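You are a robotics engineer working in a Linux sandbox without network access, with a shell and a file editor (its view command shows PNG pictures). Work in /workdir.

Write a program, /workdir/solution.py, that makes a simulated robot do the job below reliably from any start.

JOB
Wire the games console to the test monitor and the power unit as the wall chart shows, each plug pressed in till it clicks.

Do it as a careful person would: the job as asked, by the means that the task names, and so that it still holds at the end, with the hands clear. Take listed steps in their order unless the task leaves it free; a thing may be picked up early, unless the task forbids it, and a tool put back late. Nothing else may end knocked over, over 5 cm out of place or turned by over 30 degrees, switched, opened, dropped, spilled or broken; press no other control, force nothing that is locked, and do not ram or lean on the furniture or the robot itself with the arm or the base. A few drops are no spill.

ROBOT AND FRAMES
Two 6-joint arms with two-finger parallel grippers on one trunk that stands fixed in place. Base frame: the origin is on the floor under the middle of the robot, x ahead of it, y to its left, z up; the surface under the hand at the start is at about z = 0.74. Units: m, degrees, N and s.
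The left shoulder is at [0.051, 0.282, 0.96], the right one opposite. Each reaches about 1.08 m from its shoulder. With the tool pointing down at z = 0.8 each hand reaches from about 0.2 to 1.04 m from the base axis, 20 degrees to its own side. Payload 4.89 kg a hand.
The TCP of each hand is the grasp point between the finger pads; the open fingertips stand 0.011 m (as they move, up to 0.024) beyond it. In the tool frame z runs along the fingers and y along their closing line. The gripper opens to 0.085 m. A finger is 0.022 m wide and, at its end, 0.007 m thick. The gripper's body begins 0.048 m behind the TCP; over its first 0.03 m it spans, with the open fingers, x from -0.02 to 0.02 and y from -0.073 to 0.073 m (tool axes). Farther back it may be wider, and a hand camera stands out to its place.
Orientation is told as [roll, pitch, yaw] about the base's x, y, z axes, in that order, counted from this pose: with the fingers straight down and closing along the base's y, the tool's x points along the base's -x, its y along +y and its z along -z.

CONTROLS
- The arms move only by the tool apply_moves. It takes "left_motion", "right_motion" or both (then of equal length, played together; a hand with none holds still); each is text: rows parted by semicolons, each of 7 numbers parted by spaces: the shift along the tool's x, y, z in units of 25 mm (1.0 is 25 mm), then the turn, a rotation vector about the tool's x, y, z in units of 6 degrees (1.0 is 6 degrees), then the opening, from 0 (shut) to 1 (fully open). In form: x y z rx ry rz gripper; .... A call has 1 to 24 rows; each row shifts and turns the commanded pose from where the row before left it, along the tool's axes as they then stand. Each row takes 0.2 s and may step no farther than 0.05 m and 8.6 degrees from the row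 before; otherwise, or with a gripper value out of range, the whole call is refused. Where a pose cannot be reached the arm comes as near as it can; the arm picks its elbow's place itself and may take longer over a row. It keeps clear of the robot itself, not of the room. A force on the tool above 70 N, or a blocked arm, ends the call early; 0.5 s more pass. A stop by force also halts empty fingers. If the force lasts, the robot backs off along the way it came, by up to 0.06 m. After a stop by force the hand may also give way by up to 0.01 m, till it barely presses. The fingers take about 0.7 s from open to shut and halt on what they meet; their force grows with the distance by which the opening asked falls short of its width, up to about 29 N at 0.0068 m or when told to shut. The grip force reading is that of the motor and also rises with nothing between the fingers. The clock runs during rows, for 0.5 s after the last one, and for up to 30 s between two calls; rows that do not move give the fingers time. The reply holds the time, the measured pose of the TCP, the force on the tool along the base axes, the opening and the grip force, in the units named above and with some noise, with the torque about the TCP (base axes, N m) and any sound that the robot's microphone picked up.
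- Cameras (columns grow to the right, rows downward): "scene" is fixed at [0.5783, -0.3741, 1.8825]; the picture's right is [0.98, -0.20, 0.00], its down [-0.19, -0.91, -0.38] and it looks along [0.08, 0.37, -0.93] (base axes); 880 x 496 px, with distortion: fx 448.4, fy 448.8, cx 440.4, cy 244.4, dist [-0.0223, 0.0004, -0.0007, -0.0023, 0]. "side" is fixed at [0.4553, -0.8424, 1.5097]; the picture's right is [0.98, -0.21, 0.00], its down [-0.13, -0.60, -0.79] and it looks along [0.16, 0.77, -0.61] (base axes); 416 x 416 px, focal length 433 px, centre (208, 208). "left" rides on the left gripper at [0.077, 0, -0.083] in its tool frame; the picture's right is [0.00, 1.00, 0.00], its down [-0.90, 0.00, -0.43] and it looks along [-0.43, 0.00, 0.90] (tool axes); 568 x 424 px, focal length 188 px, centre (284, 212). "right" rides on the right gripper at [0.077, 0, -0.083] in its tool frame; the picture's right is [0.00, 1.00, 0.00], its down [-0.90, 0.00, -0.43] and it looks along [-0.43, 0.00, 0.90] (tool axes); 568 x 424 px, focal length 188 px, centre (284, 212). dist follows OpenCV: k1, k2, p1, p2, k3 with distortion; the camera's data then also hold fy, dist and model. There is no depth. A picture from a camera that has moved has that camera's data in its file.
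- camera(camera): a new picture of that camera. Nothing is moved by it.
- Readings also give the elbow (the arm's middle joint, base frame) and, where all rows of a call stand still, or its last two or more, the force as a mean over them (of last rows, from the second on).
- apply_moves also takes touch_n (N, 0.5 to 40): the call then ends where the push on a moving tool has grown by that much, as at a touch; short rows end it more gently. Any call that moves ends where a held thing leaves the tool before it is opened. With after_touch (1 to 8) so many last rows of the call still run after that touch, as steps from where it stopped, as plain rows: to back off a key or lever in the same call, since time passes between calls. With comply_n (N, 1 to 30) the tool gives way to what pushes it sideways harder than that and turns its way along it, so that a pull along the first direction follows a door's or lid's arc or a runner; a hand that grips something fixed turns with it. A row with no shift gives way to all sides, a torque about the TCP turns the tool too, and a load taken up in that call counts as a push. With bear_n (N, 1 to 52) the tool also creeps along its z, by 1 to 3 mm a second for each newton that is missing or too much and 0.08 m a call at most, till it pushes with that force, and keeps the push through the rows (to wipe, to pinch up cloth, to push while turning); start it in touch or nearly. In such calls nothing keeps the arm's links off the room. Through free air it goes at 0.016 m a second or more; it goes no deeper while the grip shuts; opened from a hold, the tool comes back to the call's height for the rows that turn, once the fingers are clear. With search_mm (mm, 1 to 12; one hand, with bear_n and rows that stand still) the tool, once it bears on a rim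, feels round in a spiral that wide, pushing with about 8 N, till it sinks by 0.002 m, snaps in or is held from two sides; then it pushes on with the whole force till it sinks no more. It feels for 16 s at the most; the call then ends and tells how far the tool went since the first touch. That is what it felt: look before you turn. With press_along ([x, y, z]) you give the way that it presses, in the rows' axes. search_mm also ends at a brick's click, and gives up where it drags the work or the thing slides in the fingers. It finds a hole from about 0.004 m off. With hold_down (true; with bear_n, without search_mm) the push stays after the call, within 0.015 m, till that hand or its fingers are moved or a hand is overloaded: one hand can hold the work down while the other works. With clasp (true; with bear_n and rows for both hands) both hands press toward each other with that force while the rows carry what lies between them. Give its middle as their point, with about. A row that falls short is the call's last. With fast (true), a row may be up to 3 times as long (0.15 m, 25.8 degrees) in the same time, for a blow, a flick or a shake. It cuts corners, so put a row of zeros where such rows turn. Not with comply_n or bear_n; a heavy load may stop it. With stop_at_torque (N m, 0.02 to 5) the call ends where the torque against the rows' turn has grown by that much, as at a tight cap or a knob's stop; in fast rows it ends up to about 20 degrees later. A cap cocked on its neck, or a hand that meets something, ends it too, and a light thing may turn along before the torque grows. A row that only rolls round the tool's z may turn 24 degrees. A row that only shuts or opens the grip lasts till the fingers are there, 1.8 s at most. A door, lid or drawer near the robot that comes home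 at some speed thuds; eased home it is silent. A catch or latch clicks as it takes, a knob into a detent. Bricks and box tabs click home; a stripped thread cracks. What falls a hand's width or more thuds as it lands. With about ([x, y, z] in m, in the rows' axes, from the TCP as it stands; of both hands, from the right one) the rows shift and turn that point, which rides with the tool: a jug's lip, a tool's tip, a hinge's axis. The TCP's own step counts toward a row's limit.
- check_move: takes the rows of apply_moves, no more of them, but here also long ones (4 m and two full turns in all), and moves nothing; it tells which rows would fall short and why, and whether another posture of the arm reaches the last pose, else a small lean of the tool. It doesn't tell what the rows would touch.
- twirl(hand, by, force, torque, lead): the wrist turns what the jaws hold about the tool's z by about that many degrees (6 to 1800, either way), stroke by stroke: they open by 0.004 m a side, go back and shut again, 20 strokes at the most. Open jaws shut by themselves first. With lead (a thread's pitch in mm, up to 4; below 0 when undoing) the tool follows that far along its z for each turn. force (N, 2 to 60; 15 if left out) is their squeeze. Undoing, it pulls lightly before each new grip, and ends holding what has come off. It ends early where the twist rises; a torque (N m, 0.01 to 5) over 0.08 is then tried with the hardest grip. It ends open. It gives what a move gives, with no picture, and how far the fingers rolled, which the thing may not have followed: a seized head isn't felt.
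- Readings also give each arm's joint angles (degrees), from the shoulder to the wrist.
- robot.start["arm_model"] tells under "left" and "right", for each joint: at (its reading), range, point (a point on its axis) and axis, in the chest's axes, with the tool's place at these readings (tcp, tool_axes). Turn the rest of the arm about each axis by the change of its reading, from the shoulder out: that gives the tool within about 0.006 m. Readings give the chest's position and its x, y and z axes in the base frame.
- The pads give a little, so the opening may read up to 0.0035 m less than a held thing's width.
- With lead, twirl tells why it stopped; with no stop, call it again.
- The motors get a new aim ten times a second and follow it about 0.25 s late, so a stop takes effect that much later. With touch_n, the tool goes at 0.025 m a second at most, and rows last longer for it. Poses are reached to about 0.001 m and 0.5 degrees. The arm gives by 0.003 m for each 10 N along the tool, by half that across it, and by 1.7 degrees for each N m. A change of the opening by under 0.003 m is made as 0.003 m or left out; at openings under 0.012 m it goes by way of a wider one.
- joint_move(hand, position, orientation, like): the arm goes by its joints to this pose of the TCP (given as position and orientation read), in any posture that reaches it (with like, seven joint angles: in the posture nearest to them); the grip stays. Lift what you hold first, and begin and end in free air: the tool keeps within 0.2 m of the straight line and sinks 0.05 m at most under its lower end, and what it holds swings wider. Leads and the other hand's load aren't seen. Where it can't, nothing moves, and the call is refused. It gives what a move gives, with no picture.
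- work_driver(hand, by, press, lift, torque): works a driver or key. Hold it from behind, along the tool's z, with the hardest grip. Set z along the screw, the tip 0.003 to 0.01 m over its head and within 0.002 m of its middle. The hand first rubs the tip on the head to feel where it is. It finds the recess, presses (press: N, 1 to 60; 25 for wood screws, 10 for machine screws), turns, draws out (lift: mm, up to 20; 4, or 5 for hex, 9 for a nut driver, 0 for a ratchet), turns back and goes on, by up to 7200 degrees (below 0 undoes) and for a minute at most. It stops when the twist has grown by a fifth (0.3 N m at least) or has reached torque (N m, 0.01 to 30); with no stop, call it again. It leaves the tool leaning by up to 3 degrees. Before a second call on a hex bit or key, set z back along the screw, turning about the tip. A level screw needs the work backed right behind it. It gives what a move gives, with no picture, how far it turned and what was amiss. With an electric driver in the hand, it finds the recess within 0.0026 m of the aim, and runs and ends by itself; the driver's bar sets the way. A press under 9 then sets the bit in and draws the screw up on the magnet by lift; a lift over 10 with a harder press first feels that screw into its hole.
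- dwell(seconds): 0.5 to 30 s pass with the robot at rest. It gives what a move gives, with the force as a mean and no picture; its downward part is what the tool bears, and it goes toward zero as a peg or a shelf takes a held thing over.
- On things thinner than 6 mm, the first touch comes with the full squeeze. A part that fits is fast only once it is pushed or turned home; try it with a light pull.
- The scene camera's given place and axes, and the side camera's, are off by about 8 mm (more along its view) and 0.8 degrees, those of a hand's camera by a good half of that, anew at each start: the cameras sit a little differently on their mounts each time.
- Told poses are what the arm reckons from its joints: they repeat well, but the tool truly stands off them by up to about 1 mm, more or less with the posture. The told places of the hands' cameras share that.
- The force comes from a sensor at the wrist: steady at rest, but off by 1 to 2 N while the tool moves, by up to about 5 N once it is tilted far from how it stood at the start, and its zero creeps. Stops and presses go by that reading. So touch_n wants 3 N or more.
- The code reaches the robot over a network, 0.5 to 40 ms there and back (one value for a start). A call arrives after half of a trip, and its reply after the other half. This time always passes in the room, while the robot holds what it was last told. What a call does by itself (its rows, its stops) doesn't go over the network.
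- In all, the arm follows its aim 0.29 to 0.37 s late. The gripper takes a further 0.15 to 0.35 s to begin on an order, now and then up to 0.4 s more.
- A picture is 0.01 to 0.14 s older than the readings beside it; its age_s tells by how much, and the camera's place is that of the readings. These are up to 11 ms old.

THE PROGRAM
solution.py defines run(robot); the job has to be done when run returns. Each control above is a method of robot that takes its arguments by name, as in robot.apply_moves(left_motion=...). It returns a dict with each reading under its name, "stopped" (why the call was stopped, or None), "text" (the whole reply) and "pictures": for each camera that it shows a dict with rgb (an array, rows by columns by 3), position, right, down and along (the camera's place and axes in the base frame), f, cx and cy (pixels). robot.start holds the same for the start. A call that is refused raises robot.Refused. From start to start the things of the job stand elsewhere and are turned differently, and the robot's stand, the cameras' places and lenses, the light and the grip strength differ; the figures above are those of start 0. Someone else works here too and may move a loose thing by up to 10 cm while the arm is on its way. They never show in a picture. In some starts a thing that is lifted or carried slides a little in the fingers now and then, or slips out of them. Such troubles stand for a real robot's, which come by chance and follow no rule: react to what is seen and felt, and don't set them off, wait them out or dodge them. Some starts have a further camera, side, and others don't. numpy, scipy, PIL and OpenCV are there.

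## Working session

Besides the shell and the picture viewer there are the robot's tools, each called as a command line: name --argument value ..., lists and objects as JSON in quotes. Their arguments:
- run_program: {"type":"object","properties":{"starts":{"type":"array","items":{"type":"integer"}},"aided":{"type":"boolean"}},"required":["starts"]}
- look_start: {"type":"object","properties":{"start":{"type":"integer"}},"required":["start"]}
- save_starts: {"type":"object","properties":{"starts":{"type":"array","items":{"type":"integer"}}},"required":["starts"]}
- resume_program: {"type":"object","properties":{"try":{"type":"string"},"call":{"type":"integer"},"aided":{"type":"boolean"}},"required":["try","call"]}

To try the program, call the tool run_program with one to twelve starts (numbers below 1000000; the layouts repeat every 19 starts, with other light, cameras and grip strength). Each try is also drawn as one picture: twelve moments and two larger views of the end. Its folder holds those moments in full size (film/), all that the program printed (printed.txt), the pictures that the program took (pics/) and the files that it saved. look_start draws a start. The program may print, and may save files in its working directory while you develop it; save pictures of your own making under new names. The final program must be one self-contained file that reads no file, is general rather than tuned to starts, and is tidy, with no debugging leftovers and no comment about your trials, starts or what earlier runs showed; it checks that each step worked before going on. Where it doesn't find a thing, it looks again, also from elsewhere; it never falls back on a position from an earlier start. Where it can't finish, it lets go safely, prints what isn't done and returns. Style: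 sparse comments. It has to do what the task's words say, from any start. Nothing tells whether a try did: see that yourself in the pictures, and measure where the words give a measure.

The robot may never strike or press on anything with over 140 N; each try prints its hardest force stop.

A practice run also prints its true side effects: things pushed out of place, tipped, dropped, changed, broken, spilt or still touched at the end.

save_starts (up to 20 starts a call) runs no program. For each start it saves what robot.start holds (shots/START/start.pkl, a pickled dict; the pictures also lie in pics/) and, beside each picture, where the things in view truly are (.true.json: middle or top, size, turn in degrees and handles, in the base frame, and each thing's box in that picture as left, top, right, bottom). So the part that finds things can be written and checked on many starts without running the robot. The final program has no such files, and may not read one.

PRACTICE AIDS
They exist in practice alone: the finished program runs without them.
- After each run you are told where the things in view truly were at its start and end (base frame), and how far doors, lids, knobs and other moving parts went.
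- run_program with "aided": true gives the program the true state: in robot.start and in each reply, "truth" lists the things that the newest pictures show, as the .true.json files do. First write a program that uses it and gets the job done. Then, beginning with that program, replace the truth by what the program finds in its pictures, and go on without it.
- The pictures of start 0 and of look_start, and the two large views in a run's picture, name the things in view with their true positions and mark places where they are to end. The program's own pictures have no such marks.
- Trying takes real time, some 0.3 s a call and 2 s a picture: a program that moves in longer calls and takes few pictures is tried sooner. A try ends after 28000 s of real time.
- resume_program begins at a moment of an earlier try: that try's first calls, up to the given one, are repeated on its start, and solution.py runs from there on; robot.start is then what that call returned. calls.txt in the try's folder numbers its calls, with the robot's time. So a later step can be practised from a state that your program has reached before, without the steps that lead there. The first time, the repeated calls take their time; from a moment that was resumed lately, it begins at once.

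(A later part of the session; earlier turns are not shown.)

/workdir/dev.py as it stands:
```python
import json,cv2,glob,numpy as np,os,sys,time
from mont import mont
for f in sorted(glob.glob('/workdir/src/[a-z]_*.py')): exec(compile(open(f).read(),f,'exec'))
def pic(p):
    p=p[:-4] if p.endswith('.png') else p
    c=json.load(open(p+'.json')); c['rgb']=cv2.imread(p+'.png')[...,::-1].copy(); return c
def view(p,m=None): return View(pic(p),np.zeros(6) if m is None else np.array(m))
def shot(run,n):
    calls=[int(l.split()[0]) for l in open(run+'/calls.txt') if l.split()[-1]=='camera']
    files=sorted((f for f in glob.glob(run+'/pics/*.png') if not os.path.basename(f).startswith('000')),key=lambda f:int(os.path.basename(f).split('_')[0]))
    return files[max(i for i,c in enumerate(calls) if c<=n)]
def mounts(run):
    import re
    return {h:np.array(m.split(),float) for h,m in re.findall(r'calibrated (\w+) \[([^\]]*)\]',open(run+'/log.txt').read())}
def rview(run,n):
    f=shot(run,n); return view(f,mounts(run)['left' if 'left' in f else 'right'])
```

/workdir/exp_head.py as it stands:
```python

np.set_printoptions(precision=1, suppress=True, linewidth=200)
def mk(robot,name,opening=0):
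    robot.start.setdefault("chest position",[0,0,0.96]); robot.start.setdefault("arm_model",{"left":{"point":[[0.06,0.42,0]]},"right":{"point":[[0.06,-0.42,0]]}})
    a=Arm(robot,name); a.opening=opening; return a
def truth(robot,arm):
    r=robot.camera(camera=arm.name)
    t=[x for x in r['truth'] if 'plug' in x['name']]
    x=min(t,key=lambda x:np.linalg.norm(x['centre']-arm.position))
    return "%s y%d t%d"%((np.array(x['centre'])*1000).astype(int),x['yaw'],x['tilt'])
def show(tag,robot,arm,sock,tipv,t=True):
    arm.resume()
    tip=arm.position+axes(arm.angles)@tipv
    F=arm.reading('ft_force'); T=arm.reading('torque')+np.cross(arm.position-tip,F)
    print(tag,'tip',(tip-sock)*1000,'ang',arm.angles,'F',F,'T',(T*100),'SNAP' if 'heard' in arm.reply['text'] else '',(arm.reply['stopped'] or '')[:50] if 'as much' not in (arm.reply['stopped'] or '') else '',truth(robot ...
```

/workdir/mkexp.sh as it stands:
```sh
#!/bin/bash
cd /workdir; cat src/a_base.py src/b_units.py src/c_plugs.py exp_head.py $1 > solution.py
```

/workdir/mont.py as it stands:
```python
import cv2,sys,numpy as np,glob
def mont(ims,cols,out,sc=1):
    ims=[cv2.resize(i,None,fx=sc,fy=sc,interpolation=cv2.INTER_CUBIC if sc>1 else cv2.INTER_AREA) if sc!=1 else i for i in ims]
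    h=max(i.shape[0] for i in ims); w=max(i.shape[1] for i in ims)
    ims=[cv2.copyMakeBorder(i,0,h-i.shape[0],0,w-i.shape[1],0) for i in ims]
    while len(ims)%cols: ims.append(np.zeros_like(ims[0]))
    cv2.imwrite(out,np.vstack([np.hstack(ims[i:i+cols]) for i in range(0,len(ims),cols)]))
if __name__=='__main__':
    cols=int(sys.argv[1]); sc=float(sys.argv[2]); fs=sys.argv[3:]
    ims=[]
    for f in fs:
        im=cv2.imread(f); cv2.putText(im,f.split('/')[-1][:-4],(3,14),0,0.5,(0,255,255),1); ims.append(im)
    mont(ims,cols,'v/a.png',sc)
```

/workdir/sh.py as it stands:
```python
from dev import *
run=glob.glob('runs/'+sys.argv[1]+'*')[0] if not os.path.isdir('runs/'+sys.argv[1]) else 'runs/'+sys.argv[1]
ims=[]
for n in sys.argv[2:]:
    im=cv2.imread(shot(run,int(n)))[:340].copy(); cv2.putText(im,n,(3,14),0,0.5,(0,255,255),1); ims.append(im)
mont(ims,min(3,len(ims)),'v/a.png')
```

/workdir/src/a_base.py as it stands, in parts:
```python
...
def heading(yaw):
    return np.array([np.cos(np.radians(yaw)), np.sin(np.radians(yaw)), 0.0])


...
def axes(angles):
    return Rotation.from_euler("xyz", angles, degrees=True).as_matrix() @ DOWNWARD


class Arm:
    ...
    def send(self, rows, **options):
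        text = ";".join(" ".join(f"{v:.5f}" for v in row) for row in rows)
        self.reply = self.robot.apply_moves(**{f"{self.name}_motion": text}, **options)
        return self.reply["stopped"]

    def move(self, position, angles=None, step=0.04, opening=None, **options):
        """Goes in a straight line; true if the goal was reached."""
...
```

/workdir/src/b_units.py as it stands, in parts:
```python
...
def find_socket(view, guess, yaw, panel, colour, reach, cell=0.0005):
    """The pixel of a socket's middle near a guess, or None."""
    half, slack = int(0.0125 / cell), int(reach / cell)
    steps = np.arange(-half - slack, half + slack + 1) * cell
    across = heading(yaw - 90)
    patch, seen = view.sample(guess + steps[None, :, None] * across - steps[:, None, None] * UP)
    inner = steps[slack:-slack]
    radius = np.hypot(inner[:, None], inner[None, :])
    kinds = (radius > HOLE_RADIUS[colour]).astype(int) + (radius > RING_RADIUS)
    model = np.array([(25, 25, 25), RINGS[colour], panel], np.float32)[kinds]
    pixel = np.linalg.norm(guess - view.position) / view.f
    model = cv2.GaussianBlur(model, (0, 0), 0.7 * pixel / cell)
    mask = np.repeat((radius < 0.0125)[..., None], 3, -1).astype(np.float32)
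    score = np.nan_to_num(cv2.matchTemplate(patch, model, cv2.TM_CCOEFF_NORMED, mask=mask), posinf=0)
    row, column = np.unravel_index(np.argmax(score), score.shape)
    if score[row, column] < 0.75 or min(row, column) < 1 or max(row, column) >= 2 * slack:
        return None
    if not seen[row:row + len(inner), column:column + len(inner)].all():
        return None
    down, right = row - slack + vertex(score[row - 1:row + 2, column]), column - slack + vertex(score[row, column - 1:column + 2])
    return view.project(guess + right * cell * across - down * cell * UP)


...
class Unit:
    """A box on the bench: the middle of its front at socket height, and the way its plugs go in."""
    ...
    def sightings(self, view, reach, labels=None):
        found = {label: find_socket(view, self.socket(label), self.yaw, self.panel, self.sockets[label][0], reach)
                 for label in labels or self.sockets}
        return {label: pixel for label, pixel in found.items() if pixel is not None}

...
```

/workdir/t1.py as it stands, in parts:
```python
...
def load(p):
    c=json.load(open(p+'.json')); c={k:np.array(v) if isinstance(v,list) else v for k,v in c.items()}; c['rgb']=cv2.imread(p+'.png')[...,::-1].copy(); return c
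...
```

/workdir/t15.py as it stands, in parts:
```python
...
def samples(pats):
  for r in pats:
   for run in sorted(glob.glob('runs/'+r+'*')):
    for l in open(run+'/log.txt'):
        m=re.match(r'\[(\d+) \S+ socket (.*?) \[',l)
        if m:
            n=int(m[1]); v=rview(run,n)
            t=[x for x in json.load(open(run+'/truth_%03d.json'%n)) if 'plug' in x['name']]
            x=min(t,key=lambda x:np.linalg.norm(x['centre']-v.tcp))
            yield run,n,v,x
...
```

View /workdir/v/a.png

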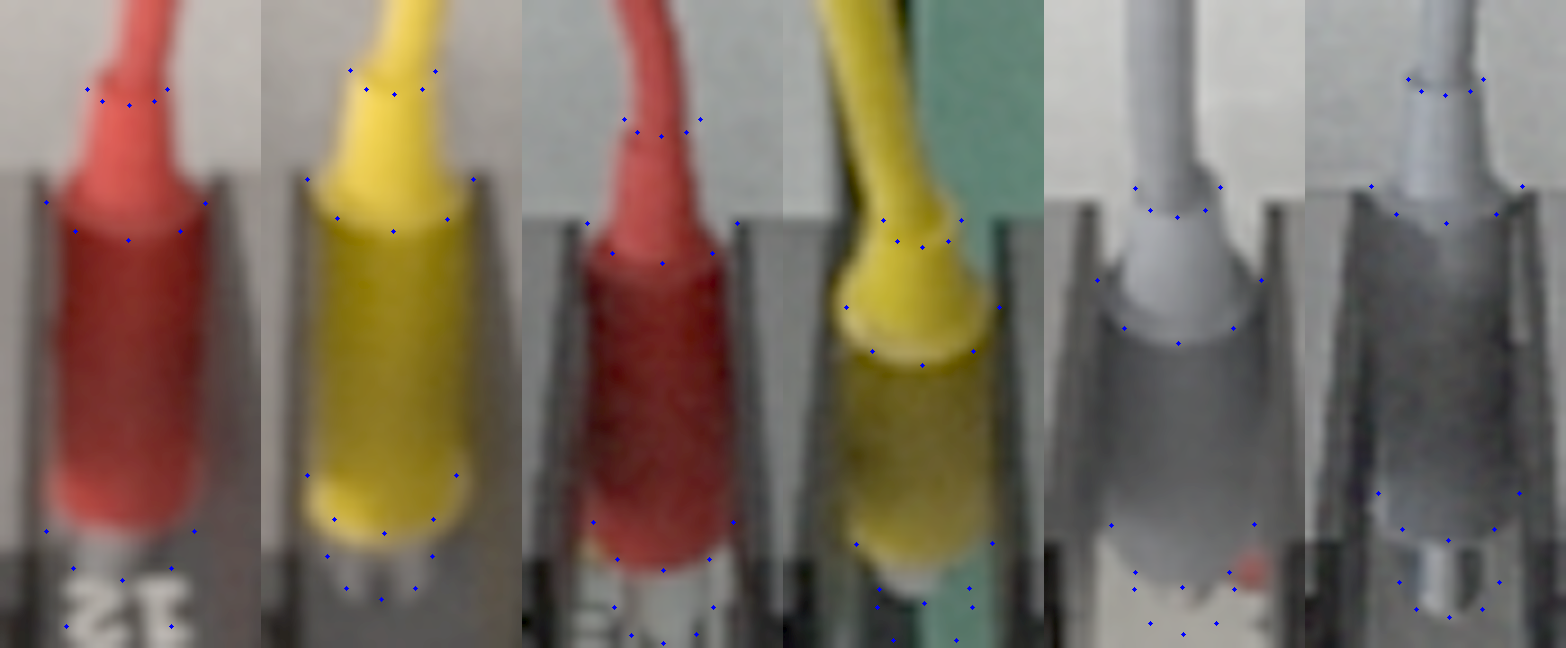

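```bash
cd /workdir && cat > t18.py <<'E'
from dev import *
run='runs/015_start1'
src=open('src/b_units.py').read().replace("    if score[row, column] < 0.75","    print('   ',colour,round(float(score[row,column]),2),(row-slack)*cell,(column-slack)*cell,seen[row:row + len(inner), column:column + len(inner)].mean().round(2))\n    if score[row, column] < 0.75")
exec(src)
for n in (190,193,196,353,548,551,554,583):
    v=rview(run,n); u=Unit('console',[0.8004,0.265,0.7783],-2.44)
    t=[x for x in json.load(open(run+'/truth_%03d.json'%n)) if 'console' in x['name']]
    print(n,v.tcp.round(3),[(x['centre'],x['yaw']) for x in t]); u.sightings(v,0.012,['9 V' if n<400 else 'VIDEO'])
E
python3 t18.py; python3 - <<'E'
import json
for n in (290,296,298,301,305,308):
    try: print(n,[(x['centre'],x['yaw'],x['tilt']) for x in json.load(open('/workdir/runs/015_start1/truth_%03d.json'%n)) if 'supply plug' in x['name']])
    except Exception as e: pass
E
sed -n '290,302p' runs/015_start1/calls.txt | tr '\n' ';'; python3 sh.py 015_start1 290 548 554
```

```text
190 [0.75  0.236 0.835] [([0.906, 0.26, 0.802], -90.0)]
    grey 0.89 -0.0045000000000000005 0.002 0.86
193 [0.75  0.261 0.835] [([0.906, 0.26, 0.802], -90.0)]
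    grey 0.93 -0.005 0.0015 1.0
196 [0.744 0.116 0.835] []
    grey 0.88 -0.005 0.006 0.7
353 [0.751 0.26  0.835] [([0.906, 0.26, 0.802], -90.0)]
    grey 0.93 -0.005 0.002 1.0
548 [0.749 0.415 0.835] [([0.905, 0.259, 0.802], -91.0)]
    yellow 0.92 0.004 0.0075 0.92
551 [0.75  0.439 0.835] [([0.905, 0.259, 0.802], -91.0)]
    yellow 0.92 0.0035 0.0085 1.0
554 [0.748 0.295 0.836] [([0.905, 0.259, 0.802], -91.0)]
    yellow 0.92 0.0035 0.003 0.98
583 [0.751 0.439 0.835] [([0.905, 0.259, 0.802], -91.0)]
    yellow 0.92 0.004 0.0085 1.0
290 [([0.599, 0.102, 0.746], -149.0, 88), ([0.699, -0.393, 0.746], 170.0, 90), ([0.707, 0.115, 0.846], 94.0, 84), ([0.617, -0.145, 0.746], -2.0, 90)]
308 [([0.597, 0.1, 0.746], -150.0, 88), ([0.699, -0.393, 0.746], 170.0, 90), ([0.733, 0.167, 0.748], 97.0, 74), ([0.628, -0.148, 0.746], 178.0, 90)]
290 476.1 s camera;291 480.1 s apply_moves;292 482.6 s apply_moves;293 483.5 s apply_moves;294 484.9 s apply_moves;295 485.8 s apply_moves;296 486.9 s apply_moves;297 487.9 s apply_moves;298 488.8 s apply_moves;299 489.8 s dwell;300 489.8 s camera;301 493.3 s apply_moves;302 496.6 s apply_moves;
```

View /workdir/v/a.png

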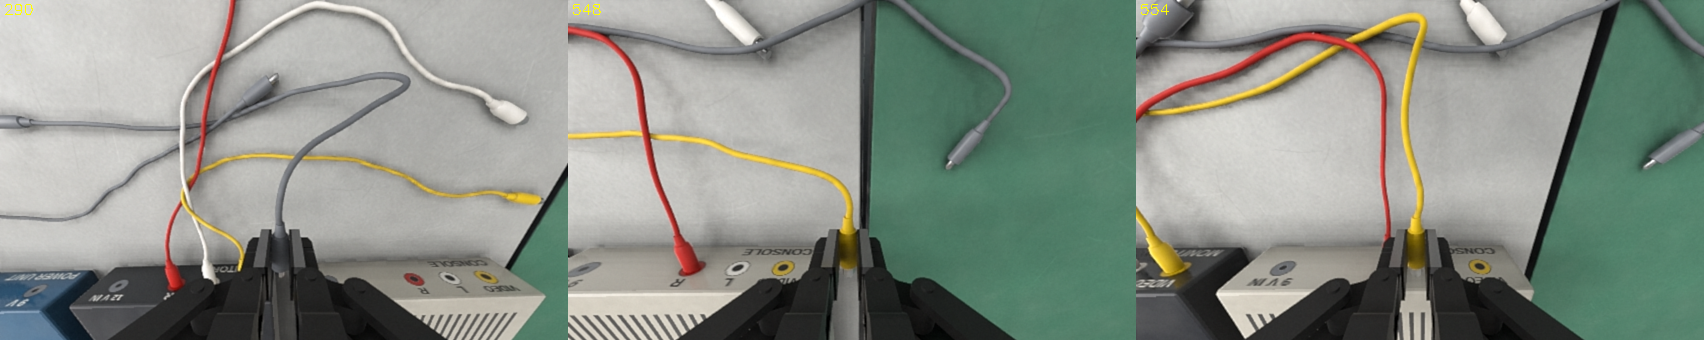

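```bash
cd /workdir && cat > e1.py <<'E'
def run(robot):
    arm=mk(robot,'right'); tipv=np.array([-0.0238,0,0.0197]); f=heading(0)
    sock=np.array([0.8004,0.0264,0.7778])
    for pitch,dy,dz,F in ((0,0,0.0035,10),(0,0.002,-0.0035,10),(0,0,0,10),(0,0,0.009,10),(6,0,-0.003,10),(0,-0.002,0.003,22)):
        ang=np.array([0,pitch,0.]); off=axes(ang)@tipv-(0,dy,dz)
        arm.move(sock-off-0.008*f,ang,step=0.01)
        arm.move(sock-off+0.004*f,step=0.001,touch_n=4); show('touch %s'%[pitch,dy,dz],robot,arm,sock,tipv,False)
        t=arm.reply['clock']
        arm.send([[0]*7]*4,bear_n=F,search_mm=5,about=list(tipv),press_along=list(axes(arm.angles).T@f)); s=arm.reply['stopped']; t=arm.reply['clock']-t
        arm.reply['stopped']=None
        show(' search',robot,arm,sock,tipv); print('   ',round(t,1),(s or '')[30:150])
        if F<20: arm.move(arm.position-0.01*f,step=0.003)
E
./mkexp.sh e1.py
```

```text
(no output)
```

resume_program --try "015_start1" --call 116 --aided true

```text
start 1: the program ran to its end; ended at 312 s after 29 calls; force stops 0; side effects: rig lead b is still touched; picture: runs/018_start1/film.png
truly, at the start (base frame, m): yellow phono lead middle [0.71, 0.119, 0.743]; yellow phono plug middle [0.719, 0.379, 0.746], turned 178.0 degrees; yellow phono plug middle [0.7, -0.142, 0.746], turned 178.0 degrees; white phono lead middle [0.663, -0.022, 0.743]; white phono plug middle [0.629, 0.23, 0.746], turned 177.0 degrees; white phono plug middle [0.717, -0.273, 0.746], turned -170.0 degrees; red phono lead middle [0.577, 0.009, 0.743]; red phono plug middle [0.525, 0.264, 0.746], turned -168.0 degrees; red phono plug middle [0.633, -0.245, 0.746], turned -167.0 degrees; grey supply lead middle [0.657, -0.087, 0.743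]; grey supply plug middle [0.619, 0.165, 0.746], turned 177.0 degrees; grey supply plug middle [0.699, -0.342, 0.746], turned -174.0 degrees; grey supply lead middle [0.641, -0.048, 0.743]; grey supply plug middle [0.681, 0.211, 0.746], turned 173.0 degrees; grey supply plug middle [0.603, -0.307, 0.746], turned 173.0 degrees; power unit middle [0.856, -0.227, 0.773], turned -91.0 degrees
truly, at the end (base frame, m): yellow phono lead middle [0.71, 0.119, 0.743]; yellow phono plug middle [0.719, 0.379, 0.746], turned 178.0 degrees; yellow phono plug middle [0.7, -0.142, 0.746], turned 178.0 degrees; white phono lead middle [0.649, 0.095, 0.751]; white phono plug middle [0.624, 0.322, 0.746], turned -171.0 degrees; white phono plug middle [0.791, 0.027, 0.778], turned -90.0 degrees; red phono lead middle [0.587, 0.08, 0.749]; red phono plug middle [0.519, 0.299, 0.746], turned 178.0 degrees; red phono plug middle [0.791, -0.015, 0.778], turned -90.0 degrees; grey supply lead middle [0.657, -0.085, 0.743]; grey supply plug middle [0.616, 0.17, 0.746], turned 179.0 degrees; grey supply lead middle [0.64, -0.045, 0.743]; grey supply plug middle [0.681, 0.212, 0.746], turned 172.0 degrees; test monitor middle [0.905, -0.009, 0.864], turned -90.0 degrees; games console middle [0.906, 0.26, 0.802], turned -90.0 degrees; power unit middle [0.905, -0.227, 0.773], turned -90.0 degrees
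touch [0, 0, 0.0035] tip [0.6 0.7 3.3] ang [ 0.3 -0.2  0. ] F [-0.6  0.1 -0.5] T [-3.2  2.6  1.8]   
 search tip [ 4.5 -0.3  0.7] ang [0.1 0.3 0. ] F [-0.7  0.5 -1. ] T [-4.   4.2 -0.2]   [788  26 778] y-90 t90
    12.5  it sank and bears again, or is held from two sides; the commanded pose is now the measured one
touch [0, 0.002, -0.0035] tip [ 0.6  2.4 -3.8] ang [0.1 0.3 0. ] F [-1.   0.4 -0.7] T [-6.8 -7.6  1. ]   
 search tip [ 3.6 -0.   0.2] ang [ 0.  -0.1 -0.1] F [-0.4 -0.8  0.4] T [-1.4  3.2 -1.1]   [787  26 778] y-90 t90
    11.6  it sank and bears again, or is held from two sides; the commanded pose is now the measured one
touch [0, 0, 0] tip [ 1.6 -0.3 -0.2] ang [0.1 0.  0. ] F [-1.   0.7 -0.2] T [-9.4  1.6 -0.7]   
 search tip [ 3.9 -0.2  0.1] ang [-0.8  0.3  0.4] F [-8.9  0.3  0.5] T [ 7.4 12.5  1.4]   [787  26 778] y-90 t91
    17.3 
touch [0, 0, 0.009] tip [ 0.4 -0.7  9.7] ang [-0.2 -0.6 -0.2] F [-0.9  0.2 -0.8] T [-1.4 -5.7  0.5]   
 search tip [0.2 1.9 3.2] ang [ 0.2 -0.1 -0.1] F [-8.2  3.8  0.8] T [-6.5  7.8 -3.1]   [783  28 781] y-90 t90
    17.3 
touch [6, 0, -0.003] tip [ 0.4  1.  -2.6] ang [-0.2  6.1 -0.1] F [-1.   0.2 -0.9] T [ -2.5 -10.2   1.6]   
 search tip [ 3.6  1.  -0.1] ang [-1.1  6.5 -0.6] F [-1.1 -0.8 -0.5] T [ 6.8  1.5 -1.2]   [786  28 780] y-90 t84
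    13.0  it sank and bears again, or is held from two sides; the commanded pose is now the measured one
touch [0, -0.002, 0.003] tip [ 0.3 -1.4  2.1] ang [-0.1 -0.2  0. ] F [-1.   0.2  0. ] T [ 1.6 -4.   0.5]   
 search tip [8.5 1.  0. ] ang [-0.2  0.9 -0.1] F [-1.9  0.2 -0.8] T [-0.4 -2.7 -1.4] SNAP  [791  27 778] y-90 t90
    6.1  it sank and bears again, or is held from two sides; the commanded pose is now the measured one
```

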